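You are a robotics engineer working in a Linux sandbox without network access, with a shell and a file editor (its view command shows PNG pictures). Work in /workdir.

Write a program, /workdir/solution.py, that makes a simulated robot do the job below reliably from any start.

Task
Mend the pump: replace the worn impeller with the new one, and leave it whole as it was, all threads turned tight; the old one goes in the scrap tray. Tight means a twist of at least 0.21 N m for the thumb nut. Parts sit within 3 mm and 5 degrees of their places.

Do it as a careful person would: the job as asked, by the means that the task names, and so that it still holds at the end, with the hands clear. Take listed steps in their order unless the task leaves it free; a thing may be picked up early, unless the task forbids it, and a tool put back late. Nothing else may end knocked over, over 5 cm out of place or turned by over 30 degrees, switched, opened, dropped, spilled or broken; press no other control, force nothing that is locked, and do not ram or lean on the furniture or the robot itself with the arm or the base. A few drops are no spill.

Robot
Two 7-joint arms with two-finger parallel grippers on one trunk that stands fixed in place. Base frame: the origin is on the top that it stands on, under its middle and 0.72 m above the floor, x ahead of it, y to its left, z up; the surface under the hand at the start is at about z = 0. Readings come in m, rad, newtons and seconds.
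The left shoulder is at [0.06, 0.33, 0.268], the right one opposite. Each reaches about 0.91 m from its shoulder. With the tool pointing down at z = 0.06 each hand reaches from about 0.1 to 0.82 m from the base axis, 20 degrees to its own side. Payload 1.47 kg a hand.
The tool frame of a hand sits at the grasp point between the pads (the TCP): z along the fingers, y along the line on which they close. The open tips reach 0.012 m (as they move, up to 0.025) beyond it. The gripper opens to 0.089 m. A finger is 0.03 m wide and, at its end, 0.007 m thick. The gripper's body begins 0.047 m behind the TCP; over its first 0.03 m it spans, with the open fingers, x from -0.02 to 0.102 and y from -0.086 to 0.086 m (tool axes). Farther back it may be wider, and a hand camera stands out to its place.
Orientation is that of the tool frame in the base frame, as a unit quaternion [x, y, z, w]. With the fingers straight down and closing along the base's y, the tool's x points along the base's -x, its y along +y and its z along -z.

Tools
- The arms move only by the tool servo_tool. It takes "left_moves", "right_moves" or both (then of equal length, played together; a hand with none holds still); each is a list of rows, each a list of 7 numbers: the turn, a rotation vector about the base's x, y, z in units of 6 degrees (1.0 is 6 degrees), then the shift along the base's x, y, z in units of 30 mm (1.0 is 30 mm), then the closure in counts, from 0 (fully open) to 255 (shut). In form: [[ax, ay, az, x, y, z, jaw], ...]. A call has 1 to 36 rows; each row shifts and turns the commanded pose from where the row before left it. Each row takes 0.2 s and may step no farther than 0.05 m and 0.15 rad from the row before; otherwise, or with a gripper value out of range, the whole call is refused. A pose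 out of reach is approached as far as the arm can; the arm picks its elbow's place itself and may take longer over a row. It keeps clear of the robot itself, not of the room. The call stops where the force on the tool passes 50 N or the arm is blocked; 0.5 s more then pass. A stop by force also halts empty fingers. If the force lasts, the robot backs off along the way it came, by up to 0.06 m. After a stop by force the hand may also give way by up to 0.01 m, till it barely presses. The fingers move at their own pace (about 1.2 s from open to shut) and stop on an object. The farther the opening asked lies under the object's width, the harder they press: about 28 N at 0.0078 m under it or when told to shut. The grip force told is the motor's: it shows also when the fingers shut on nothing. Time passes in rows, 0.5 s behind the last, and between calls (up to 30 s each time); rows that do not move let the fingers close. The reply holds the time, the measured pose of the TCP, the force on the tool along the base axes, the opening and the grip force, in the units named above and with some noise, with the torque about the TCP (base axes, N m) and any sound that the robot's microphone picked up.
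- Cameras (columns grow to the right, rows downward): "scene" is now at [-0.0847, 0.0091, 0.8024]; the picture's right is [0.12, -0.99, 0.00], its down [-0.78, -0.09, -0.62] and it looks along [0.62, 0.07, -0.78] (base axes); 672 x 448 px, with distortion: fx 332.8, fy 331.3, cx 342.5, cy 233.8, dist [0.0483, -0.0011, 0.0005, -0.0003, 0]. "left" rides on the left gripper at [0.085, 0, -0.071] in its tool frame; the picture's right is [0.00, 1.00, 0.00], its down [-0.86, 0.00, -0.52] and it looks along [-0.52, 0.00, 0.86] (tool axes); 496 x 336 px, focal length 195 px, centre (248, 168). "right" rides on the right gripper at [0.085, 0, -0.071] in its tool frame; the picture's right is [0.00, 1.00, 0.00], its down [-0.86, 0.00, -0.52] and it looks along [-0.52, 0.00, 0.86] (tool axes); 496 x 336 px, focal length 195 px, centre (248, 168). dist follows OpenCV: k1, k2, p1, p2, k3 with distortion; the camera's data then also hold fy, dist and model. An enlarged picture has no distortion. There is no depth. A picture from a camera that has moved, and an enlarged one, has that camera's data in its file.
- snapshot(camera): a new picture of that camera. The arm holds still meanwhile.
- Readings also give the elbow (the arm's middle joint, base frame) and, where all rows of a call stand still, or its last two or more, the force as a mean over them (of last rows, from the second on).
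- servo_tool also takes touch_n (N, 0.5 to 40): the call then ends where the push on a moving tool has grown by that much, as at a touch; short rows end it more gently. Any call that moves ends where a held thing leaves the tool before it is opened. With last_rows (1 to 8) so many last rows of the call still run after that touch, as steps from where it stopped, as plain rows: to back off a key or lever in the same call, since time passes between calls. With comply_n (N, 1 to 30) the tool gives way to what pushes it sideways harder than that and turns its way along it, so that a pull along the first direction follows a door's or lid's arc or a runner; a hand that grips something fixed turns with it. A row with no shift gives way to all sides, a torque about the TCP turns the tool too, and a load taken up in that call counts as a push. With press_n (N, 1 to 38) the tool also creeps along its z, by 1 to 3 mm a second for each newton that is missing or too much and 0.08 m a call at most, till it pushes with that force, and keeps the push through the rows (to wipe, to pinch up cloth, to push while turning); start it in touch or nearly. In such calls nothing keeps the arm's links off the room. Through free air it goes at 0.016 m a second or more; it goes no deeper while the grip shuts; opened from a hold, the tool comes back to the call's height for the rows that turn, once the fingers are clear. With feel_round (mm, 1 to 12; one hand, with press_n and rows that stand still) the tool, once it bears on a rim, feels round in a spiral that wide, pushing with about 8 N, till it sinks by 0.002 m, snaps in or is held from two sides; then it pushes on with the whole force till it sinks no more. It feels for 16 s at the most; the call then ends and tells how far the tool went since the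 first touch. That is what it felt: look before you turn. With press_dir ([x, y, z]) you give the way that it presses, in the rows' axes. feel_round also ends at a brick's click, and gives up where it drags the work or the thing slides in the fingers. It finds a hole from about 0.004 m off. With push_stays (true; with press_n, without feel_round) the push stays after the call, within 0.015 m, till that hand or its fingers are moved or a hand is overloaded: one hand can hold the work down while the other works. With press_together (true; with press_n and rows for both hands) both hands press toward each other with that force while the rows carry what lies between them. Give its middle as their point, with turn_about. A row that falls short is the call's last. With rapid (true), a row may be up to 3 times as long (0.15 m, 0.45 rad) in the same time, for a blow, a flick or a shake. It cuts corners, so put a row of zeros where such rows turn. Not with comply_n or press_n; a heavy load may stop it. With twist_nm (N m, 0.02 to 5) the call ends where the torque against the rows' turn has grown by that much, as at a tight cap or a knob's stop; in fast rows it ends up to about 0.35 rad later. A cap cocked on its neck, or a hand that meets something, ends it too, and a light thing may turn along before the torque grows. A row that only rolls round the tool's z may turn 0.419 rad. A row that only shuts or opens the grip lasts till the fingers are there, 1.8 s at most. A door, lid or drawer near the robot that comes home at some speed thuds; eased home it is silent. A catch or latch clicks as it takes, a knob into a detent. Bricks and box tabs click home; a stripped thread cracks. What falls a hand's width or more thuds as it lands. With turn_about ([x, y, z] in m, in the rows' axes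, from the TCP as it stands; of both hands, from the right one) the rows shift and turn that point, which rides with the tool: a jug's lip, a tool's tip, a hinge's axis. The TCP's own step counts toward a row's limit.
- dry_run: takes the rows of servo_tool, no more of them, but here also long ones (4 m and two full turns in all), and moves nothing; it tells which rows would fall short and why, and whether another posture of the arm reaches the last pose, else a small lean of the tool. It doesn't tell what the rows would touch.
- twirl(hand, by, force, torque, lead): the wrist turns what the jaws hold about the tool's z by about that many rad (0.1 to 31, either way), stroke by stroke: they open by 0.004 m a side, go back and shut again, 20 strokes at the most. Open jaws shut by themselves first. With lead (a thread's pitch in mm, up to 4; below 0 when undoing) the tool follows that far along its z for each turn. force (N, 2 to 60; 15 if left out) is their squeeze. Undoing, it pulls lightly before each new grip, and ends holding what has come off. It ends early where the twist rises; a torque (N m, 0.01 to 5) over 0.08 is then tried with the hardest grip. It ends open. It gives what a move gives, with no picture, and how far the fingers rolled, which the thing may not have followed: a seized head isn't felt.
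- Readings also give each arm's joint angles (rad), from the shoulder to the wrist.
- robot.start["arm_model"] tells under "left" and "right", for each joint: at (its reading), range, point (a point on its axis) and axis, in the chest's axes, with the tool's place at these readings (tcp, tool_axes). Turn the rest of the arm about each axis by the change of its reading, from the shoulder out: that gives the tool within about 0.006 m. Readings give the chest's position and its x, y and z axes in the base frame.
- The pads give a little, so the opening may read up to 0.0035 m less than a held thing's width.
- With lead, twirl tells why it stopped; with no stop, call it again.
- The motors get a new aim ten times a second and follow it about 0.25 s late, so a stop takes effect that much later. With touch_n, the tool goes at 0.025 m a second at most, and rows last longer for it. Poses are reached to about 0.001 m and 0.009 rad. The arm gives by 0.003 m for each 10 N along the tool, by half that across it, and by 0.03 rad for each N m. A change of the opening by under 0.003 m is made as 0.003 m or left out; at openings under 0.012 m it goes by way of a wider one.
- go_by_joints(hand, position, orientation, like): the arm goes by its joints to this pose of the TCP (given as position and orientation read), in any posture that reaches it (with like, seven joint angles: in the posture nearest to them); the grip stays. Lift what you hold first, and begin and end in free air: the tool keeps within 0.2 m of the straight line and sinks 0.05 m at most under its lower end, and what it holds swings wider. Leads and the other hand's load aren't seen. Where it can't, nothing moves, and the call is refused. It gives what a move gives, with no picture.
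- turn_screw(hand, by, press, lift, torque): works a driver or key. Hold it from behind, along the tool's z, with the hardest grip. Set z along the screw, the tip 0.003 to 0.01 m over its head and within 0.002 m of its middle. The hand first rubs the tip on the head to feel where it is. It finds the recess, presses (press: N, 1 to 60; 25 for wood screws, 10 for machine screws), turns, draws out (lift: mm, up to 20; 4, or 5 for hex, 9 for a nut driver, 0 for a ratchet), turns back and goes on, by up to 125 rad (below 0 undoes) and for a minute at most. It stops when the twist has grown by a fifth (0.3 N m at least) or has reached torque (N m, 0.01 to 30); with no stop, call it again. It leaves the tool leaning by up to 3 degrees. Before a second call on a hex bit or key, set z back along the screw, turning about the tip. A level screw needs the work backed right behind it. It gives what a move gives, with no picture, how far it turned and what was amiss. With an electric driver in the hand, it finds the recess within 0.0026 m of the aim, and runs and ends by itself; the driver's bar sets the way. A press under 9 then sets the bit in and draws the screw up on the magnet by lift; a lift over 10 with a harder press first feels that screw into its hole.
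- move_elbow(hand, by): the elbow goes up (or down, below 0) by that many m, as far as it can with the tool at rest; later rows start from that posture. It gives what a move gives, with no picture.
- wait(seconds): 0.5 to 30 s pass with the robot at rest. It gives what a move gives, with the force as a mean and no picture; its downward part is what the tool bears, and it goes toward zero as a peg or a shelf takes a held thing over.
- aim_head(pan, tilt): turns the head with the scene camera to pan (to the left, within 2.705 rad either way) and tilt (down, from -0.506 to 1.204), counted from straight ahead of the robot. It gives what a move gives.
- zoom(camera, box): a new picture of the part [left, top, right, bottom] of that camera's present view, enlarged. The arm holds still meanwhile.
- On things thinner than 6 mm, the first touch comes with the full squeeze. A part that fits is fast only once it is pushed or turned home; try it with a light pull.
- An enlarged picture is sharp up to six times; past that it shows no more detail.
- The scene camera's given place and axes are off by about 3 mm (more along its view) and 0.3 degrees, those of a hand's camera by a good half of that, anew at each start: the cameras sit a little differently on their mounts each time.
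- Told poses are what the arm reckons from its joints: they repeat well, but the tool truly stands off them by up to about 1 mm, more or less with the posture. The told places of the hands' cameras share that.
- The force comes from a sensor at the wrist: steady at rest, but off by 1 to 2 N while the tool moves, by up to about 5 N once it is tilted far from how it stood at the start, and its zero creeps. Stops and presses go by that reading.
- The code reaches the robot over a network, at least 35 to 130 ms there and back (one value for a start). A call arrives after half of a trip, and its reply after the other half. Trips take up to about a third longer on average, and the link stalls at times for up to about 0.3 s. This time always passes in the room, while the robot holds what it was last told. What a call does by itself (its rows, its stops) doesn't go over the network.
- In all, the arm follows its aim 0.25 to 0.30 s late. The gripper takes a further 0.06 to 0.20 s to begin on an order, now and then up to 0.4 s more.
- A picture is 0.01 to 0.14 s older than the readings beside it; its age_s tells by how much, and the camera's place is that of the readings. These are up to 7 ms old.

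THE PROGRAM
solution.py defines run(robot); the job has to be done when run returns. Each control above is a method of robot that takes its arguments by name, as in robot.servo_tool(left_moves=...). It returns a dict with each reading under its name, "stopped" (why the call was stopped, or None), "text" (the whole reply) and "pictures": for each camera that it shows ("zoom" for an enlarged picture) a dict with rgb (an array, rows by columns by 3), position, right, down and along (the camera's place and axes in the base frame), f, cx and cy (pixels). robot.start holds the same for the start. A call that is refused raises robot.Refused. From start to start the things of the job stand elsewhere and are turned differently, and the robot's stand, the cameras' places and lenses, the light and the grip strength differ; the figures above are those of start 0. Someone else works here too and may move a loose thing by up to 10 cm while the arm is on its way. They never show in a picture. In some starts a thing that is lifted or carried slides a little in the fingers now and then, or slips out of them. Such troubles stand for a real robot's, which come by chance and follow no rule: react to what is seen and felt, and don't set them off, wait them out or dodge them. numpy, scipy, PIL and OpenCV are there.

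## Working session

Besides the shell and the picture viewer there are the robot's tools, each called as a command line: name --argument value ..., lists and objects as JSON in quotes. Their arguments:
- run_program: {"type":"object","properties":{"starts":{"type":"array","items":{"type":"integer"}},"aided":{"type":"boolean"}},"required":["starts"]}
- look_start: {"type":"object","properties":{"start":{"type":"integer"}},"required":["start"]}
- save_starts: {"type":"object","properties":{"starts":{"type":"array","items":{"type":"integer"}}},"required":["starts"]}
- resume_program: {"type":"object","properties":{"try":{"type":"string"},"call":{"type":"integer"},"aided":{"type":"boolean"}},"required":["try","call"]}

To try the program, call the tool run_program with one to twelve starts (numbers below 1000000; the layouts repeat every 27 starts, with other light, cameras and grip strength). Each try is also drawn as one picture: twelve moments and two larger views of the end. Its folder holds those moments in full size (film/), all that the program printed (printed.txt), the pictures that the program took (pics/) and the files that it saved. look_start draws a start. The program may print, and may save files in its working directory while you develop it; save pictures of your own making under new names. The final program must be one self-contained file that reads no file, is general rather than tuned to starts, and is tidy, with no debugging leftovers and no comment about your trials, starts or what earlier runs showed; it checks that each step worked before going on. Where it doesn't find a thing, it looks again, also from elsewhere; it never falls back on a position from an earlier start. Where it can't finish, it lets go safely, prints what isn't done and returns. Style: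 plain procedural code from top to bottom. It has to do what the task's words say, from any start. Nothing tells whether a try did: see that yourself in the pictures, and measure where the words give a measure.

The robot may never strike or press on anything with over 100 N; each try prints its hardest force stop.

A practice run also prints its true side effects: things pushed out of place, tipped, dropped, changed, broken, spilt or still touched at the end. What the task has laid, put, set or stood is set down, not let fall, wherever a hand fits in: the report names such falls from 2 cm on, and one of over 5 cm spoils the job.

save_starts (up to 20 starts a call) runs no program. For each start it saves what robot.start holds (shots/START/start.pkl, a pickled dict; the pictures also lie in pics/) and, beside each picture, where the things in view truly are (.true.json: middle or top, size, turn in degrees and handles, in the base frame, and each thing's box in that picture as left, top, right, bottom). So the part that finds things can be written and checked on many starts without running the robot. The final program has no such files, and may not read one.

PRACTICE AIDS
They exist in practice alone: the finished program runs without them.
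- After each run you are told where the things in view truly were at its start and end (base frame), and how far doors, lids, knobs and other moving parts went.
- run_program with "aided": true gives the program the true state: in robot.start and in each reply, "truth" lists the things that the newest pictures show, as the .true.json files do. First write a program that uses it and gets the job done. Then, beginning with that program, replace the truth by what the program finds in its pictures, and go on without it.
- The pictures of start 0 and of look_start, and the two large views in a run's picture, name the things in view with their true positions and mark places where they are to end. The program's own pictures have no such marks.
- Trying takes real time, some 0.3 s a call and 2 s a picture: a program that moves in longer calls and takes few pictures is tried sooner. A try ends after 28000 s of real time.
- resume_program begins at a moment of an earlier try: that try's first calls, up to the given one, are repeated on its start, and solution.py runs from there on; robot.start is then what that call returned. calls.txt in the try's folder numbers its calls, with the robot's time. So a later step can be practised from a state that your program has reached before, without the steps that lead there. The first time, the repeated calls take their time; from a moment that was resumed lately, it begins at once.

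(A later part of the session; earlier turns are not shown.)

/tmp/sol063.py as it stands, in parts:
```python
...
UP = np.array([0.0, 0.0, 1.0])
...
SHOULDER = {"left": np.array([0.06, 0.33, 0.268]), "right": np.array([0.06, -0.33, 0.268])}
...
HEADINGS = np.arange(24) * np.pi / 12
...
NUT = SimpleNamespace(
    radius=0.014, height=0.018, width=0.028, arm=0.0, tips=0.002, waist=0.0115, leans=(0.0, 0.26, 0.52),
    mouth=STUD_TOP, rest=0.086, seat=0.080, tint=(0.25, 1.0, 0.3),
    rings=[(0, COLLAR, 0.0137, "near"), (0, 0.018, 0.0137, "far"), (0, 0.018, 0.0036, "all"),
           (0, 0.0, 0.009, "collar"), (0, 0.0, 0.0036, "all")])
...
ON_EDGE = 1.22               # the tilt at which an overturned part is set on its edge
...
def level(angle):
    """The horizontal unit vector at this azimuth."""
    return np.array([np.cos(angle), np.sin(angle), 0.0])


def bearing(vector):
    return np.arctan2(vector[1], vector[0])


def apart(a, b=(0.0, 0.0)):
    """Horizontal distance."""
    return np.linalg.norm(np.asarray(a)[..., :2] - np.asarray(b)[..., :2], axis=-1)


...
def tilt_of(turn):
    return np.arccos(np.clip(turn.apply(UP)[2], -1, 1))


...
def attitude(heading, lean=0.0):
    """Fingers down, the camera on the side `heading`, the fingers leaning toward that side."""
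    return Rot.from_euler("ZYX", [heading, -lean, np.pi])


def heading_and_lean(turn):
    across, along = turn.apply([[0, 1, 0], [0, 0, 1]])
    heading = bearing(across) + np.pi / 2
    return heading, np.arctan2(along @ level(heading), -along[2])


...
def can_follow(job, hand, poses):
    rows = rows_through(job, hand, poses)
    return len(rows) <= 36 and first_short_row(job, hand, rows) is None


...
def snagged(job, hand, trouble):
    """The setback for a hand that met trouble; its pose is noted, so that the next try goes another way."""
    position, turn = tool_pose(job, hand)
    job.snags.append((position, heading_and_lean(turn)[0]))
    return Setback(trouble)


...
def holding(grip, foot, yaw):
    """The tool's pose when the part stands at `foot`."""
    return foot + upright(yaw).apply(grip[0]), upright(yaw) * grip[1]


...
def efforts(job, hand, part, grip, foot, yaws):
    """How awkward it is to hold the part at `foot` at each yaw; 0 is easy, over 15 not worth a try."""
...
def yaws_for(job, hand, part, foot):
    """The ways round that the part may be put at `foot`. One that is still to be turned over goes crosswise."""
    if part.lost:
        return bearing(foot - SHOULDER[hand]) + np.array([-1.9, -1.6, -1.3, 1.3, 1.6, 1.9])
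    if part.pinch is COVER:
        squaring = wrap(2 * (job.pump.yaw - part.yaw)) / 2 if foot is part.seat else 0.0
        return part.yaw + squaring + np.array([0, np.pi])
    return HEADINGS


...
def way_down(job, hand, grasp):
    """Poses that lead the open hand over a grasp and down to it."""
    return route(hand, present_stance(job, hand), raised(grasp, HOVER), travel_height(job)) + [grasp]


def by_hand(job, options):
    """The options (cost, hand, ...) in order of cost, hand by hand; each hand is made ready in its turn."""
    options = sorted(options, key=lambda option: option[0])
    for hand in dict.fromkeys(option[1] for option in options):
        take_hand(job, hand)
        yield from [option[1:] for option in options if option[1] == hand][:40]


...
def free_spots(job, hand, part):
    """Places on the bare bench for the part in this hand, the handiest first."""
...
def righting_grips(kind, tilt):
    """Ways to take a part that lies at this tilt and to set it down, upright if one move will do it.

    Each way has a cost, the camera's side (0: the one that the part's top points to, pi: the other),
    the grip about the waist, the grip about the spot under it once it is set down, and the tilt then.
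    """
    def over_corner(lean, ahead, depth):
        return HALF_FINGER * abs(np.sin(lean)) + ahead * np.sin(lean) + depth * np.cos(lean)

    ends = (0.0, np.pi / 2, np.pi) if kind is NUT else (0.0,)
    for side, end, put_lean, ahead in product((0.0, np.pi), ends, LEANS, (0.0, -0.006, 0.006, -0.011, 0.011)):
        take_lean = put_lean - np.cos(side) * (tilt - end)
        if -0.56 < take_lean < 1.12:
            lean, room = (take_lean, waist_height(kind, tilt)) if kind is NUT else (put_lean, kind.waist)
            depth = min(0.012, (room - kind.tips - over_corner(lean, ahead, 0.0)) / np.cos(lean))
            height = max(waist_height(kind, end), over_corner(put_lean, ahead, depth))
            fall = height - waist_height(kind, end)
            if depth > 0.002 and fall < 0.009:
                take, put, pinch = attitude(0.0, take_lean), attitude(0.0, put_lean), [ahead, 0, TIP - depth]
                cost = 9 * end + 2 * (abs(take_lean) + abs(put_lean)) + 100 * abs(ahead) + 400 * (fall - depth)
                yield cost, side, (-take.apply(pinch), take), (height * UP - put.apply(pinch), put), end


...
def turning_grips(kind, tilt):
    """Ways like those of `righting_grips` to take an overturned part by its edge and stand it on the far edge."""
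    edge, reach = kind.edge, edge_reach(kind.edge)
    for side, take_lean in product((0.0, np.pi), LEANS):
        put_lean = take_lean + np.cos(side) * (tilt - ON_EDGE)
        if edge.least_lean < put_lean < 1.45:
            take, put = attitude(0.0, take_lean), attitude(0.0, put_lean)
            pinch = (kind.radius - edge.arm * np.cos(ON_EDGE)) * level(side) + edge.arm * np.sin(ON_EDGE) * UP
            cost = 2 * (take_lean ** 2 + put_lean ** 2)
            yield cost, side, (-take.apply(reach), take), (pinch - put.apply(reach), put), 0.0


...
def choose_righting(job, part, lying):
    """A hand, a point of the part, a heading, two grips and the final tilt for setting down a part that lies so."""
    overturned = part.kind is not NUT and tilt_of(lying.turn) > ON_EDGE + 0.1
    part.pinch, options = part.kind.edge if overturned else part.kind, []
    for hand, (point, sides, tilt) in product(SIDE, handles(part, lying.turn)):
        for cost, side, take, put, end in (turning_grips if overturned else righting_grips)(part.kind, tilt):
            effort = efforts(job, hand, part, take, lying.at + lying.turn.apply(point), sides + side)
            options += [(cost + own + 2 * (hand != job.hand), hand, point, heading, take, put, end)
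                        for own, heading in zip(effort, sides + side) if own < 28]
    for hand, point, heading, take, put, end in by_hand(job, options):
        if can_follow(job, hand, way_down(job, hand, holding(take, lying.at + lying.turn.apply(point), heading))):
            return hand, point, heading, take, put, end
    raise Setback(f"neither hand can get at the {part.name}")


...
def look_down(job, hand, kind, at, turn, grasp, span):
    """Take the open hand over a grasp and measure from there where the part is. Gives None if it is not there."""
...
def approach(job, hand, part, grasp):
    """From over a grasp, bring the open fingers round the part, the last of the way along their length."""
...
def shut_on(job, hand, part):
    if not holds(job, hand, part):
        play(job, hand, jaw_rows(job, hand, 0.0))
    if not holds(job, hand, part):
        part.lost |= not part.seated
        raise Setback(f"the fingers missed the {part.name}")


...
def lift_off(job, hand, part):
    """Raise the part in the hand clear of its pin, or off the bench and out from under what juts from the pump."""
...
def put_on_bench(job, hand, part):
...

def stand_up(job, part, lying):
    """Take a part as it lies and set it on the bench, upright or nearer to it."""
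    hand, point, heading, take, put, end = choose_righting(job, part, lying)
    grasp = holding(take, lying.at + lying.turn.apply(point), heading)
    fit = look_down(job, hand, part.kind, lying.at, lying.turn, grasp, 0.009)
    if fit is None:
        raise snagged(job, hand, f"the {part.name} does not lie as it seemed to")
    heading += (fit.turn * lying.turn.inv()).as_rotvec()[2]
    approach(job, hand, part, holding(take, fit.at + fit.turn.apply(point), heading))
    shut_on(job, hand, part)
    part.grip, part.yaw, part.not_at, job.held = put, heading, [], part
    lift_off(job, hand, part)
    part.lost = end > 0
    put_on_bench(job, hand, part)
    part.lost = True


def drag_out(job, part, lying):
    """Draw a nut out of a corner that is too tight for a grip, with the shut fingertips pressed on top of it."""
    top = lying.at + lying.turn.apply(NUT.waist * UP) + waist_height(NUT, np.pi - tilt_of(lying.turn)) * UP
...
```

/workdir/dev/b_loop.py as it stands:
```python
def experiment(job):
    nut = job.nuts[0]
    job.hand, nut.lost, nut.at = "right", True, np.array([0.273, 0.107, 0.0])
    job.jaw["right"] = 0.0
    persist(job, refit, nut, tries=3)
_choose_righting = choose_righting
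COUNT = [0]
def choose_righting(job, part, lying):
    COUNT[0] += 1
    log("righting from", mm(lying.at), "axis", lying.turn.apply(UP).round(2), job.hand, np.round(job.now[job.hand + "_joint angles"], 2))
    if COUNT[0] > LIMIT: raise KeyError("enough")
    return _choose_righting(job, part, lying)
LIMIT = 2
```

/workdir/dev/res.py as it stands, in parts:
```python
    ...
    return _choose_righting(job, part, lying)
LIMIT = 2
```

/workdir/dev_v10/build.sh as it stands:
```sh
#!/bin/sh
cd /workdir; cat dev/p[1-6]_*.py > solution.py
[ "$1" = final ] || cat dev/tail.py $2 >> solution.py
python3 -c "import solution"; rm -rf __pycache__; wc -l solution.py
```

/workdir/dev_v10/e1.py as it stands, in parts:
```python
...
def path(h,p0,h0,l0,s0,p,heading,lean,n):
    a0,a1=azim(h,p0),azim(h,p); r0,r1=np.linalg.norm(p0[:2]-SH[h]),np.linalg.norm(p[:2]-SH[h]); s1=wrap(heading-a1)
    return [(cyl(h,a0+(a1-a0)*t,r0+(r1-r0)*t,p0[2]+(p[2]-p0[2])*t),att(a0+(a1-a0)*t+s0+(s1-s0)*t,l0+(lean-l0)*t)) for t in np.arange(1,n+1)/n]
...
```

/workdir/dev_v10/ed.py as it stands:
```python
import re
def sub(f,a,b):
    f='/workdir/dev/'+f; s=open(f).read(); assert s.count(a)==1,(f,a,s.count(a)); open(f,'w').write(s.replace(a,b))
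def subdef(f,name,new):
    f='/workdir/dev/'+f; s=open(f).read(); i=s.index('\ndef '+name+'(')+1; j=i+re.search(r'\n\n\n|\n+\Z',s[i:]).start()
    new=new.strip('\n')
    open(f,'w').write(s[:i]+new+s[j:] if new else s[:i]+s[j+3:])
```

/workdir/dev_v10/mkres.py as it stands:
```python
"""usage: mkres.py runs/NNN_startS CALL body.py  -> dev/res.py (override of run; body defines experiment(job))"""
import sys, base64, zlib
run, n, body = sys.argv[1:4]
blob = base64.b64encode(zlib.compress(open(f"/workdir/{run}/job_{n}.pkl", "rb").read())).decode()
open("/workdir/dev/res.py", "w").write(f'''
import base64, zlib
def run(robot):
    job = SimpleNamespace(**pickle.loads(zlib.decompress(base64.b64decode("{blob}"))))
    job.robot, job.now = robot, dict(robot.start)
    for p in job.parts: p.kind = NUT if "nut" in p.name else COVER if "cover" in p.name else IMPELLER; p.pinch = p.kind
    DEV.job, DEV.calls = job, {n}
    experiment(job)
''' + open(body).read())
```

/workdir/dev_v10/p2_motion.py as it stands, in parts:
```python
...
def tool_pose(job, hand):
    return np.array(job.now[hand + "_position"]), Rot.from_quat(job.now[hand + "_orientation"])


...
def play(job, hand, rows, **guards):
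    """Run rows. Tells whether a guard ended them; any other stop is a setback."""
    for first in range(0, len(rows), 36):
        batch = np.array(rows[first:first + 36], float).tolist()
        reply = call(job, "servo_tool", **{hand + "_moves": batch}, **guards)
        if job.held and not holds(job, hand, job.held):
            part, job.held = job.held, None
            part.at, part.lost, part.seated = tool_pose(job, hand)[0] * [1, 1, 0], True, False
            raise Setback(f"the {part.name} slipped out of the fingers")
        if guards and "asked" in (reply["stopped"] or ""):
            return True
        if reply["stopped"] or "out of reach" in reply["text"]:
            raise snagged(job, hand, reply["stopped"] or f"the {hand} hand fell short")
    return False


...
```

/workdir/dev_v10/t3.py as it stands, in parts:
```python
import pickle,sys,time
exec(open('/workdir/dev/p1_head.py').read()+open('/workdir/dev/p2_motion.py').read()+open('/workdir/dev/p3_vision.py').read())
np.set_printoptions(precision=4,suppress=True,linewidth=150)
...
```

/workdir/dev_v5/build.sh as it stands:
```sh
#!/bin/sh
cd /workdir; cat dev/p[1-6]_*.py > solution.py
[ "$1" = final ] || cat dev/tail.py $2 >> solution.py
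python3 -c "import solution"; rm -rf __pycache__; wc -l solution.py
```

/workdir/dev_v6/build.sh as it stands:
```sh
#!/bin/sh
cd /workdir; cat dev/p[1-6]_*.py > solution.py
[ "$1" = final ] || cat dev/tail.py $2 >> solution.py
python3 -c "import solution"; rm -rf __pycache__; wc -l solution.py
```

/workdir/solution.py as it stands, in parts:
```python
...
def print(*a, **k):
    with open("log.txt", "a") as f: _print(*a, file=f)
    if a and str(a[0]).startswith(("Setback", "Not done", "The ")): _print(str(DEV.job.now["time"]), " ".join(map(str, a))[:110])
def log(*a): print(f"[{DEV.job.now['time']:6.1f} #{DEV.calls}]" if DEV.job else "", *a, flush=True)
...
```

```bash
cd /workdir && python3 - <<'E'
import sys; sys.path.insert(0,'/workdir/dev')
from ed import *
f='p5_plan.py'
sub(f,'''    """The ways round that the part may be put at `foot`. One that is still to be turned over goes crosswise."""
    if part.lost:
        return bearing(foot - SHOULDER[hand]) + np.array([-1.9, -1.6, -1.3, 1.3, 1.6, 1.9])
''','''    """The ways round that the part may be put at `foot`. A nut on its side must leave room to stand it up."""
    if part.lost and part.kind is NUT:
        later = np.min([efforts(job, hand, part, take, foot + NUT.radius * UP, HEADINGS)
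                        for _, take, _, end in righting_grips(NUT, np.pi / 2) if end == 0], axis=0)
        later = ndimage.maximum_filter1d(later, 3, mode="wrap")
        return HEADINGS[later < later.min() + 2]
''')
sub(f,'''    """Ways to take a part that lies at this tilt and to set it down, upright if one move will do it.

    Each way has a cost, the camera's side (0: the one that the part's top points to, pi: the other),
    the grip about the waist, the grip about the spot under it once it is set down, and the tilt then.
''','''    """Ways to take a part that lies at this tilt, top toward x, and to set it down, upright if one move will do it.

    Each way has a cost, the grip about the waist, the grip about the spot under it once it is set down,
    and the tilt then.
''')
sub(f,'attitude(0.0, take_lean), attitude(0.0, put_lean), [ahead','attitude(side, take_lean), attitude(side, put_lean), [ahead')
sub(f,'yield cost, side, (-take.apply(pinch)','yield cost, (-take.apply(pinch)')
sub(f,'''            take, put = attitude(0.0, take_lean), attitude(0.0, put_lean)
            pinch = (kind.radius - edge.arm * np.cos(ON_EDGE)) * level(side) + edge.arm * np.sin(ON_EDGE) * UP
''','''            take, put = attitude(side, take_lean), attitude(side, put_lean)
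            pinch = np.array([kind.radius - edge.arm * np.cos(ON_EDGE), 0.0, edge.arm * np.sin(ON_EDGE)])
''')
sub(f,'yield cost, side, (-take.apply(reach)','yield cost, (-take.apply(reach)')
sub(f,'"""A hand, a point of the part, a heading, two grips','"""A hand, a point of the part, a yaw, two grips')
sub(f,'''        for cost, side, take, put, end in (turning_grips if overturned else righting_grips)(part.kind, tilt):
            effort = efforts(job, hand, part, take, lying.at + lying.turn.apply(point), sides + side)
            options += [(cost + own + 2 * (hand != job.hand), hand, point, heading, take, put, end)
                        for own, heading in zip(effort, sides + side) if own < 28]
    for hand, point, heading, take, put, end in by_hand(job, options):
        if can_follow(job, hand, way_down(job, hand, holding(take, lying.at + lying.turn.apply(point), heading))):
            return hand, point, heading, take, put, end
''','''        for cost, take, put, end in (turning_grips if overturned else righting_grips)(part.kind, tilt):
            effort = efforts(job, hand, part, take, lying.at + lying.turn.apply(point), sides)
            options += [(cost + own + 2 * (hand != job.hand), hand, point, yaw, take, put, end)
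                        for own, yaw in zip(effort, sides) if own < 28]
    for hand, point, yaw, take, put, end in by_hand(job, options):
        if can_follow(job, hand, way_down(job, hand, holding(take, lying.at + lying.turn.apply(point), yaw))):
            return hand, point, yaw, take, put, end
''')
subdef('p6_steps.py','stand_up','''
def stand_up(job, part, lying):
    """Take a part as it lies and set it on the bench: upright, nearer to it, or else at a better place."""
    hand, point, yaw, take, put, end = choose_righting(job, part, lying)
    if end > max(tilt_of(lying.turn) - 0.1, 0.0):
        part.dead_ends.append(lying.at)
    grasp = holding(take, lying.at + lying.turn.apply(point), yaw)
    fit = look_down(job, hand, part.kind, lying.at, lying.turn, grasp, 0.009)
    if fit is None:
        raise snagged(job, hand, f"the {part.name} does not lie as it seemed to")
    yaw += (fit.turn * lying.turn.inv()).as_rotvec()[2]
    approach(job, hand, part, holding(take, fit.at + fit.turn.apply(point), yaw))
    shut_on(job, hand, part)
    part.grip, part.yaw, part.not_at, job.held = put, yaw, [], part
    lift_off(job, hand, part)
    part.lost = end > 0
    put_on_bench(job, hand, part)
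    part.lost = True
''')
E
dev/build.sh final && cp solution.py /tmp/solnew.py && awk 'length>120' solution.py
cat > /tmp/eq.py <<'E'
import sys,numpy as np; sys.path.insert(0,'/tmp')
import sol063 as O, solnew as N
worst=0;n=0
for name in ('NUT','IMPELLER','COVER'):
  for fn in ('righting_grips','turning_grips'):
    if name=='NUT' and fn[0]=='t': continue
    for tilt in np.linspace(0,np.pi,13):
        a=list(getattr(O,fn)(getattr(O,name),tilt)); b=list(getattr(N,fn)(getattr(N,name),tilt)); assert len(a)==len(b)
        for (c,side,t,p,e),(c2,t2,p2,e2) in zip(a,b):
            for g,g2 in((t,t2),(p,p2)):
                A=O.holding(g,np.zeros(3),0.7+side);B=N.holding(g2,np.zeros(3),0.7)
                worst=max(worst,abs(A[0]-B[0]).max(),(A[1]*B[1].inv()).magnitude(),abs(c-c2),abs(e-e2)); n+=1
print('same poses:',n,worst)
E
python3 /tmp/eq.py
cat > /tmp/la.py <<'E'
import sys,glob,pickle,re,time,numpy as np; sys.path.insert(0,'/tmp')
import sol063 as O, solnew as N
from types import SimpleNamespace
def load(S,f):
    job=SimpleNamespace(**pickle.load(open(f,'rb')))
    for p in job.parts:
        p.kind = S.NUT if "nut" in p.name else S.COVER if "cover" in p.name else S.IMPELLER; p.pinch=p.kind; p.hemmed=False
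    return job
tot={'old':[], 'new':[]}
for d in sorted(glob.glob('/workdir/runs/06[12]_start*')):
    steps=[(m.group(1),m.group(2)) for m in re.finditer(r'#(\d+)\] == (\w+ [a-z ]+?) dry',open(d+'/log.txt').read())]
    ns=[n for n,s in steps if 'thumb nut' in s]
    row=[]
    for n in (ns[0],ns[2]):
      for hand in job_hands if False else ('left','right'):
        for tag,S in (('old',O),('new',N)):
            job=load(S,f'{d}/job_{n}.pkl'); part=job.nuts[0]; part.lost=True; part.seated=False; job.hand=hand
            if S.apart(job.pump.at,S.SHOULDER[hand])>0.75: continue
            seen=set()
            for g in sorted(S.righting_grips(S.NUT,np.pi),key=lambda g:g[0])+sorted(S.righting_grips(S.NUT,np.pi/2),key=lambda g:g[0]):
                put,end=g[-2:]; side=g[1] if tag=='old' else 0.0
                key=(round(np.cos(side+S.heading_and_lean(put[1])[0])),round(S.heading_and_lean(put[1])[1],2))
                if abs(end-np.pi/2)>.1 or key in seen or key[1] not in (-0.5,1.07,0.0): continue
                seen.add(key); part.grip=put; res=99
                for spot in S.free_spots(job,hand,part):
                    yaws=S.yaws_for(job,hand,part,spot); e=S.efforts(job,hand,part,put,spot,yaws)
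                    if e.min()<15:
                        top=yaws[e.argmin()]-side
                        nxt=min(h[0]+2*(u!=hand)+S.efforts(job,u,part,h[-3],spot+.014*S.UP,np.array([top+(h[1] if tag=='old' else 0)]))[0] for u in S.SIDE for h in S.righting_grips(S.NUT,np.pi/2) if h[-1]==0)
                        tot[tag].append((e.min(),nxt)); break
                else: tot[tag].append((99,99))
for t,v in tot.items():
    v=np.array(v); print(t,len(v),'no spot',(v[:,0]==99).sum(),'put effort pct50/90/99',np.percentile(v[:,0],[50,90,99]).round(1),'next',np.percentile(v[:,1],[50,90,99]).round(1),'next>9:',(v[:,1]>9).sum())
E
cd /tmp && time python3 /tmp/la.py
```

```text
1740 solution.py
same poses: 2536 3.3328374782204396e-16
old 576 no spot 0 put effort pct50/90/99 [0.1 0.9 3.4] next [ 3.   7.4 24.8] next>9: 40
new 576 no spot 0 put effort pct50/90/99 [0.1 1.  3.1] next [2.9 4.1 7.3] next>9: 1
real	0m58.731s
user	0m57.486s
sys	0m1.428s
```

```bash
cd /workdir && sed -i 's|^traced("choose_righting".*|traced("choose_righting", lambda r, job, part, lying: (r[0], "yaw %.2f side %.2f leans %.2f %.2f end %.2f" % (r[2], heading_and_lean(r[3][1])[0], heading_and_lean(r[3][1])[1], heading_and_lean(r[4][1])[1], r[5])))|' dev/tail.py && sed -i 's/^LIMIT = 2/LIMIT = 99/' dev/b_loop.py && python3 dev/mkres.py runs/064_start783 302 dev/b_loop.py && dev/build.sh x dev/res.py
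```

```text
1866 solution.py
```

resume_program --try "063_start783" --call 394

```text
start 783: the program ran to its end; ended at 1652 s after 499 calls; force stops 0; side effects: none; picture: runs/066_start783/film.png
truly, at the start (base frame, m): new impeller middle [0.669, 0.108, 0.02], turned -52.0 degrees; pump cover middle [0.45, 0.06, 0.09], turned 180.0 degrees; thumb nut middle [0.518, 0.06, 0.089], turned 180.0 degrees; thumb nut middle [0.382, 0.06, 0.089], turned 180.0 degrees; worn impeller middle [0.45, 0.06, 0.072], turned 180.0 degrees; scrap top [0.67, -0.06, 0.004], turned 180.0 degrees; leaflet middle [0.646, -0.262, 0.133], turned 180.0 degrees; scrap tray middle [0.67, -0.06, 0.018], turned 180.0 degrees
truly, at the end (base frame, m): new impeller middle [0.45, 0.06, 0.072], turned -52.0 degrees; pump cover middle [0.451, 0.06, 0.09], turned 180.0 degrees; thumb nut middle [0.416, 0.215, 0.009], turned -122.0 degrees; thumb nut middle [0.382, 0.06, 0.089], turned 44.0 degrees; worn impeller middle [0.676, -0.061, 0.024], turned 180.0 degrees; scrap top [0.67, -0.06, 0.004], turned 180.0 degrees; scrap tray middle [0.67, -0.06, 0.018], turned 180.0 degrees; leaflet middle [0.646, -0.262, 0.133], turned 180.0 degrees
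884.0 Setback: the thumb nut slipped out of the fingers
1146.0 Setback: the thumb nut slipped out of the fingers
```

```bash
cd /workdir && grep -v -E "elbow|snapshot" runs/066_start783/log.txt | cut -c1-200 | head -70
```

```text
[ 620.4 #302] == refit thumb nut dry runs 0
[ 691.2 #337]   lying thumb nut ['v002', 'v003'] cpu 5 ([254.1, 109.9, 13.7], 'tilt 90 share 0.66', '')
[ 691.2 #337] righting from [254.1, 109.9, 14.0] axis [ 0.99 -0.1   0.  ] right [-1.12 -0.04  2.44  1.66  0.02  1.46 -1.62]
[ 715.6 #346]   choose_righting ('right', 'yaw -0.11 side 3.14 leans 0.00 0.00 end 1.57')
[ 720.5 #350]   look thumb nut v004 at [254.7, 109.8, 14.0] moved [0.7, -0.1] share 0.92 
[ 756.2 #369]    stop {'touch_n': 4}  [294.8, 20.3, 25.1] [0.3, -0.3, 1.1] 0.02 0.0267 
[ 759.5 #371]   let_go ('thumb nut', [294.8, 20.2, -1.9])
[ 831.0 #406]   lying thumb nut ['v006', 'v007'] cpu 6 ([301.7, 13.3, 13.5], 'tilt 90 share 0.66', '')
[ 831.0 #406] righting from [301.7, 13.3, 14.0] axis [-0.88  0.48  0.  ] right [-1.33  0.23  2.6   1.9  -0.13  1.45 -1.49]
[ 856.5 #415]   choose_righting ('right', 'yaw 2.64 side 0.00 leans -0.50 1.07 end 0.00')
[ 861.6 #419]   look thumb nut v008 at [301.7, 13.8, 14.0] moved [-0.1, 0.5] share 0.98 
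[ 884.0 #432]    stop {} stopped in row 8 (right hand): the held thing left the tool; the commanded pose is now the measured one [289.9, 13.3, 177.4] [0.5, 0.8, 0.3] 0.0 0.0 heard: thud
Setback: the thumb nut slipped out of the fingers
[ 962.9 #470]   lying thumb nut ['v010', 'v011'] cpu 5 ([274.9, 168.9, 17.9], 'tilt 179 share 1.00', '')
[ 987.5 #479]   choose_drag ('right', [274.9, 169.0, 18.0], [1.31, -0.0], [60.0, 0.0, 0.0])
[1001.0 #484]    stop {'touch_n': 3}  [275.2, 168.2, 42.3] [0.3, 0.3, 0.7] 0.01 0.0 
[1085.8 #522]   lying thumb nut ['v013', 'v014'] cpu 5 ([331.9, 170.1, 17.8], 'tilt 180 share 1.00', '')
[1085.8 #522] righting from [332.0, 170.1, 18.0] axis [-0. -0. -1.] right [-1.33 -0.18  2.53  1.51  0.1   1.48 -1.67]
      dry: : row 6, 7, 8 (row 6: the arm would meet the other arm; short by 0.053 m and 0.0 rad; another posture of the a
[1109.6 #532]   choose_righting ('right', 'yaw 3.40 side 3.14 leans 1.07 -0.50 end 1.57')
[1119.2 #536]   look thumb nut v015 at [330.5, 169.5, 18.0] moved [-1.5, -0.6] share 0.99 
[1146.0 #552]    stop {} stopped in row 12 (right hand): the held thing left the tool; the commanded pose is now the measured one [288.9, 3.8, 159.3] [0.5, 0.2, -0.1] 0.03 0.0 heard: thud
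Setback: the thumb nut slipped out of the fingers
[1221.0 #590]   lying thumb nut ['v017', 'v018'] cpu 6 ([146.9, 93.2, 5.2], 'tilt 39 share 1.00', '')
[1246.8 #599]   choose_drag ('right', [147.7, 100.5, 23.8], [1.57, 0.0], [60.0, 0.0, 0.0])
[1259.6 #604]    stop {'touch_n': 3}  [146.8, 100.8, 52.0] [1.0, 1.0, 0.6] 0.01 0.0 
[1343.1 #642]   lying thumb nut ['v020', 'v021'] cpu 6 ([159.1, 95.0, 13.0], 'tilt 90 share 0.69', '')
[1343.1 #642] righting from [159.1, 95.0, 14.0] axis [0.76 0.65 0.  ] right [-0.97  0.14  2.55  1.81 -0.08  1.44 -1.53]
[1367.7 #651]   choose_righting ('right', 'yaw 0.71 side 0.00 leans -0.50 1.07 end 0.00')
[1376.6 #655]   look thumb nut v022 at [159.5, 95.5, 14.0] moved [0.4, 0.5] share 0.97 
[1409.8 #674]    stop {'touch_n': 4}  [312.5, -27.6, 25.2] [1.6, 1.6, 2.0] -0.29 0.0267 
[1413.1 #676]   let_go ('thumb nut', [324.6, -39.8, 0.0])
[1484.2 #711]   lying thumb nut ['v024', 'v025'] cpu 7 ([323.6, -39.9, -0.3], 'tilt 1 share 1.00', '')
[1510.2 #721]   choose_grasp ('thumb nut', ('right', [2.36, -0.0]))
[1515.2 #725]   look thumb nut v026 at [324.1, -40.2, 0.0] moved [0.5, -0.3] share 1.00 
[1539.4 #743]   held thumb nut v027 slid [-0.2, 0.2, 0.0] [-0.  0.] share 1.00 
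[1542.7 #745]    stop {'touch_n': 4}  [382.0, 60.1, 112.8] [1.9, 0.2, 1.1] -0.03 0.0267 
[1542.7 #745]   push_on ('thumb nut', 'off seat', [0.3, -0.4, 5.7], [1.9, 0.2, 1.1])
[1612.2 #784]    stop {'twist_nm': 0.15}  [380.5, 60.4, 110.4] [-0.2, 4.0, 0.4] -0.03 0.0281 
[1629.6 #789] twirl 0.32 fingers rolled: 0.175 | strokes: 2 | stopped: the twist at the wrist rose to the torque asked for
[1646.4 #795] twirl 0.32 fingers rolled: 0.017 | strokes: 2 | stopped: the twist at the wrist rose to the torque asked for
[1651.9 #801]   seated? v028 [381.5, 60.2, 80.8] share 1.00
```

```bash
cd /workdir && python3 - <<'E'
import sys; sys.path.insert(0,'/workdir/dev')
from ed import *
sub('p2_motion.py','''            part.at, part.lost, part.seated = tool_pose(job, hand)[0] * [1, 1, 0], True, False
''','''            part.at, part.lost, part.seated, part.hemmed = tool_pose(job, hand)[0] * [1, 1, 0], True, False, False
''')
E
ls -t dev | head -30; ls dev/x*.py | tr '\n' ' '; grep -l -i drop dev/*.py
```

```text
p2_motion.py
res.py
b_loop.py
tail.py
p6_steps.py
p5_plan.py
x_loop.py
t16.py
v.png
b3.py
b2.py
p1_head.py
t15.py
p3_vision.py
b1.py
t14.py
t13.py
t12.py
t11.py
p4_find.py
e6.py
t10.py
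e7.py
mkres.py
t9.py
t8.py
elb.py
e5run.py
e5.py
e4.py
dev/x_loop.py dev/e5.py
dev/e6.py
dev/e7.py
```

```bash
cd /workdir && cat dev/e6.py; echo ------; cat dev/e7.py
```

```text
_persist2, _travel, _play = persist, travel, play
DEV.armed, DEV.now, DEV.rng = False, False, None
def persist(job, step, *a, **k):
    if a and not k:
        DEV.rng = DEV.rng or np.random.default_rng(int(abs(job.pump.at[0]) * 1e7) % 10000)
        DEV.armed = DEV.rng.random() < (P_NUT if a[0].kind is NUT else P_HEAVY)
    return _persist2(job, step, *a, **k)
def travel(job, hand, goal):
    DEV.now = bool(job.held and DEV.armed)
    return _travel(job, hand, goal)
def play(job, hand, rows, **guards):
    if DEV.now:
        DEV.now = DEV.armed = False
        part = job.held
        k = min(int(DEV.rng.integers(0, len(rows))), 35); n = len(rows)
        rows = [list(r) for r in rows[:k + 1]]
        rows[-1][6] = jaw_rows(job, hand, part.kind.width + 0.012)[0][6]
        try: return _play(job, hand, rows)
        finally:
            call(job, "wait", seconds=1.5); call(job, "snapshot", camera=hand)
            x = true_of(part, tool_pose(job, hand)[0]); p = tool_pose(job, hand)[0]
            log("DROPPED", part.name, f"row {k}/{n} at", mm(p), "from pump", round(apart(p, job.pump.at) * 1000), "->", x and (x["centre"], "tilt", x["tilt"], "from pump", round(apart(x["centre"], job.pump.at) * 1000)))
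    return _play(job, hand, rows, **guards)
------
def sees(job, part):
    call(job, "wait", seconds=1.5); call(job, "snapshot", camera=job.hand)
    return true_of(part, job.pump.at)
def drop(job, part, r, th):
    hand = pick_up(job, part)
    if hand is None: raise Setback("no grasp")
    where = job.pump.at * [1, 1, 0] + r * level(th) + 0.118 * UP
    travel(job, hand, holding(part.grip, where, part.yaw))
    job.held = None; part.at, part.lost, part.seated = where * [1, 1, 0], True, False
    play(job, hand, jaw_rows(job, hand, part.kind.width + 0.012))
    x = sees(job, part)
    log("DROPPED", part.name, round(r * 1000), round(np.degrees(th)), "->", x and (x["centre"], "tilt", x["tilt"], "from pump", round(apart(x["centre"], job.pump.at) * 1000)))
    rise(job, hand, travel_height(job))
    if x and x["tilt"] < 2 and x["foot_top_z"][0] < 0.001 and part.kind is IMPELLER:
        part.at, part.lost = np.array(x["centre"]) * [1, 1, 0], False
def fetch(job, part):
    if part.lost: retrieve(job, part)
_swing = swing_down
def swing_down(job, hand, part, foot):
    call(job, "snapshot", camera=hand); x = true_of(part, foot); log("  before swing", mm(tool_pose(job, hand)[0]), x and (x["centre"], x["tilt"]), job.now[hand + "_gripper_width"])
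    _swing(job, hand, part, foot)
    f = job.now[hand + "_contact_force"]; call(job, "snapshot", camera=hand); x = true_of(part, foot); log("  after swing", mm(tool_pose(job, hand)[0]), x and (x["centre"], x["tilt"]), f, job.now[hand + "_gripper_width"])
_lift = lift_off
def lift_off(job, hand, part):
    _lift(job, hand, part)
    if part.pinch.arm:
        call(job, "snapshot", camera=hand); x = true_of(part, part.at); log("  lifted", x and (x["centre"], x["tilt"]), job.now[hand + "_gripper_width"])
def experiment(job):
    job.jaw = {h: 0.0 for h in SIDE}; rng = np.random.default_rng(SEED)
    for name, lo, hi in PLAN:
        part = getattr(job, name)
        if not _persist(job, drop, part, rng.uniform(lo, hi), rng.uniform(0, 6.28)): return
        ok = _persist(job, fetch, part); log("FETCHED" if ok else "FAILED", mm(part.at))
        if not ok: return
```

```bash
cd /workdir && (echo; echo "P_NUT, P_HEAVY = 0.6, 0.2"; cat dev/e6.py) > dev/x_drop.py && dev/build.sh x dev/x_drop.py
```

```text
1871 solution.py
```

run_program --starts '[810,812,814,816,819,821,823,825,827,830,832,835]' --aided true

```text
start 810: the program ran to its end; ended at 1334 s after 747 calls; force stops 0; side effects: none; picture: runs/067_start810/film.png
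truly, at the start (base frame, m): new impeller middle [0.669, 0.108, 0.02], turned -52.0 degrees; pump cover middle [0.45, 0.06, 0.09], turned 180.0 degrees; thumb nut middle [0.518, 0.06, 0.089], turned 180.0 degrees; thumb nut middle [0.382, 0.06, 0.089], turned 180.0 degrees; worn impeller middle [0.45, 0.06, 0.072], turned 180.0 degrees; scrap top [0.67, -0.06, 0.004], turned 180.0 degrees; leaflet middle [0.646, -0.262, 0.133], turned 180.0 degrees
truly, at the end (base frame, m): pump cover middle [0.451, 0.06, 0.09], turned 180.0 degrees; thumb nut middle [0.518, 0.06, 0.089], turned -149.0 degrees; thumb nut middle [0.382, 0.06, 0.089], turned -166.0 degrees; worn impeller middle [0.675, -0.064, 0.024], turned 180.0 degrees; scrap top [0.67, -0.06, 0.004], turned 180.0 degrees
326.7 Setback: the pump cover slipped out of the fingers
416.0 Setback: the pump cover slipped out of the fingers
562.8 Setback: the fingers missed the pump cover
644.5 Setback: the thumb nut slipped out of the fingers
1334.1 The pump is mended.

start 812: the program ran to its end; ended at 1640 s after 1008 calls; force stops 0; side effects: none; picture: runs/067_start812/film.png
truly, at the start (base frame, m): new impeller middle [0.09, 0.17, 0.02], turned 156.0 degrees; pump cover middle [0.24, 0.05, 0.09], turned -90.0 degrees; thumb nut middle [0.24, 0.118, 0.089], turned -90.0 degrees; thumb nut middle [0.24, -0.018, 0.089], turned -90.0 degrees; worn impeller middle [0.24, 0.05, 0.072], turned -90.0 degrees; scrap top [0.297, 0.228, 0.004], turned 166.0 degrees; leaflet middle [0.553, 0.134, 0.133], turned -100.0 degrees; scrap tray middle [0.297, 0.228, 0.018], turned 166.0 degrees
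truly, at the end (base frame, m): new impeller middle [0.24, 0.05, 0.072], turned 160.0 degrees; pump cover middle [0.241, 0.05, 0.09], turned -90.0 degrees; thumb nut middle [0.24, -0.018, 0.089], turned 170.0 degrees; thumb nut middle [0.24, 0.118, 0.089], turned 157.0 degrees; worn impeller middle [0.295, 0.231, 0.024], turned -90.0 degrees; scrap top [0.297, 0.228, 0.004], turned 166.0 degrees
174.4 Setback: the thumb nut slipped out of the fingers
547.1 Setback: the thumb nut slipped out of the fingers
947.4 Setback: the fingers met something on the way to the thumb nut
1054.5 Setback: the thumb nut slipped out of the fingers
1321.0 Setback: the thumb nut slipped out of the fingers
1639.8 The pump is mended.

start 814: the program ran to its end; ended at 1398 s after 749 calls; force stops 0; side effects: none; picture: runs/067_start814/film.png
truly, at the start (base frame, m): new impeller middle [0.389, 0.39, 0.02], turned -81.0 degrees; pump cover middle [0.311, 0.255, 0.09], turned -135.0 degrees; thumb nut middle [0.359, 0.303, 0.089], turned -135.0 degrees; thumb nut middle [0.263, 0.207, 0.089], turned -135.0 degrees; worn impeller middle [0.311, 0.255, 0.072], turned -135.0 degrees; scrap top [0.551, 0.325, 0.004], turned -135.0 degrees; leaflet middle [0.617, 0.105, 0.133], turned -136.0 degrees; scrap tray middle [0.551, 0.325, 0.018], turned -135.0 degrees
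truly, at the end (base frame, m): new impeller middle [0.311, 0.254, 0.072], turned -74.0 degrees; pump cover middle [0.311, 0.254, 0.09], turned -135.0 degrees; thumb nut middle [0.359, 0.303, 0.089], turned -54.0 degrees; thumb nut middle [0.263, 0.207, 0.089], turned -17.0 degrees; worn impeller middle [0.552, 0.325, 0.024], turned -75.0 degrees; scrap top [0.552, 0.326, 0.004], turned -135.0 degrees
206.6 Setback: the thumb nut slipped out of the fingers
336.6 Setback: the fingers met something on the way to the thumb nut
770.2 Setback: the thumb nut slipped out of the fingers
864.4 Setback: the pump cover slipped out of the fingers
1398.1 The pump is mended.

start 816: the program ran to its end; ended at 764 s after 467 calls; force stops 0; side effects: none; picture: runs/067_start816/film.png
truly, at the start (base frame, m): new impeller middle [0.703, 0.09, 0.02], turned -43.0 degrees; pump cover middle [0.55, 0.06, 0.09], turned 180.0 degrees; thumb nut middle [0.618, 0.06, 0.089], turned 180.0 degrees; thumb nut middle [0.482, 0.06, 0.089], turned 180.0 degrees; scrap top [0.77, -0.06, 0.004], turned 180.0 degrees; leaflet middle [0.649, -0.278, 0.133], turned -179.0 degrees
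truly, at the end (base frame, m): new impeller middle [0.55, 0.06, 0.072], turned -43.0 degrees; pump cover middle [0.55, 0.06, 0.09], turned 180.0 degrees; thumb nut middle [0.618, 0.06, 0.089], turned -150.0 degrees; thumb nut middle [0.482, 0.06, 0.089], turned -6.0 degrees; worn impeller middle [0.778, -0.06, 0.024], turned -165.0 degrees; scrap top [0.77, -0.06, 0.004], turned 180.0 degrees
764.3 The pump is mended.

start 819: the program ran to its end; ended at 1891 s after 1030 calls; force stops 0; side effects: tp nut0 on the floor; picture: runs/067_start819/film.png
truly, at the start (base frame, m): new impeller middle [0.449, 0.201, 0.02], turned -109.0 degrees; pump cover middle [0.45, 0.06, 0.09], turned 180.0 degrees; thumb nut middle [0.518, 0.06, 0.089], turned 180.0 degrees; thumb nut middle [0.382, 0.06, 0.089], turned 180.0 degrees; worn impeller middle [0.45, 0.06, 0.072], turned 180.0 degrees; scrap top [0.675, 0.078, 0.004], turned -145.0 degrees; leaflet middle [0.696, -0.217, 0.133], turned -180.0 degrees; scrap tray middle [0.675, 0.078, 0.018], turned -145.0 degrees
truly, at the end (base frame, m): new impeller middle [0.449, 0.201, 0.02], turned -109.0 degrees; pump cover middle [0.45, 0.06, 0.09], turned 180.0 degrees; thumb nut middle [0.294, 0.065, 0.009], turned 38.0 degrees; worn impeller middle [0.45, 0.06, 0.072], turned 180.0 degrees; scrap top [0.675, 0.078, 0.004], turned -145.0 degrees
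189.8 Setback: the thumb nut slipped out of the fingers
353.2 Setback: the thumb nut slipped out of the fingers
556.4 Setback: the thumb nut is not to be seen
763.1 Setback: the thumb nut is not to be seen
968.9 Setback: the thumb nut is not to be seen
1177.1 Setback: the thumb nut is not to be seen
1359.3 Setback: the thumb nut is not to be seen
1566.7 Setback: the thumb nut is not to be seen
1890.9 Setback: the thumb nut is not to be seen
1890.9 Not done: take off the second nut; take off the cover; lay the worn impeller in the scrap tray; fit the new im

start 821: the program ran to its end; ended at 941 s after 548 calls; force stops 0; side effects: none; picture: runs/067_start821/film.png
truly, at the start (base frame, m): new impeller middle [0.1, 0.108, 0.02], turned 75.0 degrees; pump cover middle [0.19, 0.0, 0.09], turned -90.0 degrees; thumb nut middle [0.19, 0.068, 0.089], turned -90.0 degrees; thumb nut middle [0.19, -0.068, 0.089], turned -90.0 degrees; worn impeller middle [0.19, 0.0, 0.072], turned -90.0 degrees; scrap top [0.263, 0.18, 0.004], turned 33.0 degrees; leaflet middle [0.496, 0.067, 0.133], turned -90.0 degrees; scrap tray middle [0.263, 0.18, 0.018], turned 33.0 degrees
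truly, at the end (base frame, m): new impeller middle [0.19, 0.0, 0.072], turned 75.0 degrees; pump cover middle [0.191, 0.0, 0.09], turned -90.0 degrees; thumb nut middle [0.19, 0.068, 0.089], turned 175.0 degrees; thumb nut middle [0.19, -0.068, 0.089], turned -68.0 degrees; worn impeller middle [0.264, 0.18, 0.024], turned -75.0 degrees; scrap top [0.263, 0.18, 0.004], turned 33.0 degrees
488.7 Setback: the pump cover slipped out of the fingers
941.3 The pump is mended.

start 823: the program ran to its end; ended at 1571 s after 935 calls; force stops 0; side effects: none; picture: runs/067_start823/film.png
truly, at the start (base frame, m): new impeller middle [0.064, 0.126, 0.02], turned 90.0 degrees; pump cover middle [0.24, 0.05, 0.09], turned -90.0 degrees; thumb nut middle [0.24, 0.118, 0.089], turned -90.0 degrees; thumb nut middle [0.24, -0.018, 0.089], turned -90.0 degrees; worn impeller middle [0.24, 0.05, 0.072], turned -90.0 degrees; scrap top [0.306, 0.207, 0.004], turned -92.0 degrees; leaflet middle [0.521, 0.112, 0.133], turned -87.0 degrees; scrap tray middle [0.306, 0.207, 0.018], turned -92.0 degrees
truly, at the end (base frame, m): new impeller middle [0.24, 0.05, 0.072], turned 90.0 degrees; pump cover middle [0.24, 0.05, 0.09], turned -90.0 degrees; thumb nut middle [0.24, 0.118, 0.089], turned 135.0 degrees; thumb nut middle [0.24, -0.018, 0.089], turned -89.0 degrees; worn impeller middle [0.31, 0.215, 0.024], turned -90.0 degrees; scrap top [0.306, 0.21, 0.004], turned -91.0 degrees
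189.1 Setback: the thumb nut slipped out of the fingers
231.5 Setback: the fingers met something on the way to the thumb nut
529.1 Setback: the thumb nut slipped out of the fingers
942.8 Setback: the pump cover slipped out of the fingers
984.5 Setback: the pump cover sits askew in the fingers
1114.2 Setback: the thumb nut slipped out of the fingers
1571.2 The pump is mended.

start 825: the program ran to its end; ended at 1310 s after 741 calls; force stops 0; side effects: none; picture: runs/067_start825/film.png
truly, at the start (base frame, m): new impeller middle [0.603, -0.255, 0.02], turned -64.0 degrees; pump cover middle [0.361, -0.205, 0.09], turned 135.0 degrees; thumb nut middle [0.409, -0.253, 0.089], turned 135.0 degrees; thumb nut middle [0.313, -0.157, 0.089], turned 135.0 degrees; worn impeller middle [0.361, -0.205, 0.072], turned 135.0 degrees; scrap top [0.431, -0.445, 0.004], turned 135.0 degrees; leaflet middle [0.271, -0.59, 0.133], turned 140.0 degrees; scrap tray middle [0.431, -0.445, 0.018], turned 135.0 degrees
truly, at the end (base frame, m): new impeller middle [0.361, -0.205, 0.072], turned -68.0 degrees; pump cover middle [0.36, -0.206, 0.09], turned 135.0 degrees; thumb nut middle [0.409, -0.253, 0.089], turned 165.0 degrees; thumb nut middle [0.313, -0.157, 0.089], turned -77.0 degrees; worn impeller middle [0.431, -0.443, 0.024], turned 135.0 degrees; scrap top [0.431, -0.445, 0.004], turned 135.0 degrees
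299.0 Setback: the thumb nut slipped out of the fingers
702.8 Setback: the thumb nut slipped out of the fingers
984.4 Setback: the thumb nut slipped out of the fingers
1309.5 The pump is mended.

start 827: the program ran to its end; ended at 1064 s after 630 calls; force stops 0; side effects: none; picture: runs/067_start827/film.png
truly, at the start (base frame, m): new impeller middle [0.315, -0.102, 0.02], turned 174.0 degrees; pump cover middle [0.35, 0.06, 0.09], turned 180.0 degrees; thumb nut middle [0.418, 0.06, 0.089], turned 180.0 degrees; thumb nut middle [0.282, 0.06, 0.089], turned 180.0 degrees; worn impeller middle [0.35, 0.06, 0.072], turned 180.0 degrees; scrap top [0.57, -0.06, 0.004], turned 180.0 degrees; leaflet middle [0.56, -0.288, 0.133], turned -176.0 degrees; scrap tray middle [0.57, -0.06, 0.018], turned 180.0 degrees
truly, at the end (base frame, m): new impeller middle [0.35, 0.06, 0.072], turned 174.0 degrees; pump cover middle [0.351, 0.06, 0.09], turned 180.0 degrees; thumb nut middle [0.418, 0.06, 0.089], turned 92.0 degrees; thumb nut middle [0.282, 0.06, 0.089], turned 30.0 degrees; worn impeller middle [0.575, -0.056, 0.024], turned 180.0 degrees; scrap top [0.57, -0.06, 0.004], turned 180.0 degrees
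497.6 Setback: the fingers missed the thumb nut
563.8 Setback: the thumb nut slipped out of the fingers
1064.4 The pump is mended.

start 830: the program ran to its end; ended at 1230 s after 724 calls; force stops 0; side effects: none; picture: runs/067_start830/film.png
truly, at the start (base frame, m): new impeller middle [0.096, 0.097, 0.02], turned -85.0 degrees; pump cover middle [0.19, 0.0, 0.09], turned -90.0 degrees; thumb nut middle [0.19, 0.068, 0.089], turned -90.0 degrees; thumb nut middle [0.19, -0.068, 0.089], turned -90.0 degrees; worn impeller middle [0.19, 0.0, 0.072], turned -90.0 degrees; scrap top [0.266, 0.172, 0.004], turned -41.0 degrees; leaflet middle [0.522, 0.169, 0.133], turned -89.0 degrees; scrap tray middle [0.266, 0.172, 0.018], turned -41.0 degrees
truly, at the end (base frame, m): new impeller middle [0.19, 0.0, 0.072], turned -85.0 degrees; pump cover middle [0.19, 0.0, 0.09], turned -90.0 degrees; thumb nut middle [0.19, 0.068, 0.089], turned -25.0 degrees; thumb nut middle [0.19, -0.068, 0.089], turned 5.0 degrees; worn impeller middle [0.265, 0.177, 0.024], turned -91.0 degrees; scrap top [0.266, 0.172, 0.004], turned -41.0 degrees
307.8 Setback: the thumb nut slipped out of the fingers
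548.3 Setback: the pump cover slipped out of the fingers
898.2 Setback: the thumb nut slipped out of the fingers
1230.5 The pump is mended.

start 832: the program ran to its end; ended at 1399 s after 804 calls; force stops 0; side effects: none; picture: runs/067_start832/film.png
truly, at the start (base frame, m): new impeller middle [0.575, 0.288, 0.02], turned 80.0 degrees; pump cover middle [0.5, 0.06, 0.09], turned 180.0 degrees; thumb nut middle [0.568, 0.06, 0.089], turned 180.0 degrees; thumb nut middle [0.432, 0.06, 0.089], turned 180.0 degrees; worn impeller middle [0.5, 0.06, 0.072], turned 180.0 degrees; scrap top [0.687, 0.021, 0.004], turned 42.0 degrees; leaflet middle [0.695, -0.259, 0.133], turned -176.0 degrees; scrap tray middle [0.687, 0.021, 0.018], turned 42.0 degrees
truly, at the end (base frame, m): pump cover middle [0.5, 0.06, 0.09], turned -180.0 degrees; thumb nut middle [0.568, 0.06, 0.089], turned -72.0 degrees; thumb nut middle [0.432, 0.06, 0.089], turned 3.0 degrees; worn impeller middle [0.695, 0.015, 0.024], turned -108.0 degrees; scrap top [0.691, 0.018, 0.004], turned 43.0 degrees
304.2 Setback: the thumb nut slipped out of the fingers
390.1 Setback: the pump cover slipped out of the fingers
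468.7 Setback: the worn impeller slipped out of the fingers
567.7 Setback: the worn impeller slipped out of the fingers
721.2 Setback: the fingers missed the thumb nut
925.4 Setback: the thumb nut slipped out of the fingers
1048.0 Setback: the thumb nut slipped out of the fingers
1398.9 The pump is mended.

start 835: the program ran to its end; ended at 930 s after 550 calls; force stops 0; side effects: tp worn was dropped, not set down; picture: runs/067_start835/film.png
truly, at the start (base frame, m): new impeller middle [0.481, 0.227, 0.02], turned -94.0 degrees; pump cover middle [0.5, 0.06, 0.09], turned 180.0 degrees; thumb nut middle [0.568, 0.06, 0.089], turned 180.0 degrees; thumb nut middle [0.432, 0.06, 0.089], turned 180.0 degrees; scrap top [0.72, -0.06, 0.004], turned 180.0 degrees; leaflet middle [0.592, -0.288, 0.133], turned -179.0 degrees
truly, at the end (base frame, m): pump cover middle [0.5, 0.059, 0.09], turned 180.0 degrees; thumb nut middle [0.568, 0.06, 0.089], turned -146.0 degrees; thumb nut middle [0.432, 0.06, 0.089], turned 7.0 degrees; worn impeller middle [0.726, -0.062, 0.024], turned -154.0 degrees; scrap top [0.72, -0.06, 0.004], turned 180.0 degrees
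191.9 Setback: the thumb nut slipped out of the fingers
428.9 Setback: the worn impeller slipped out of the fingers
930.2 The pump is mended.
```

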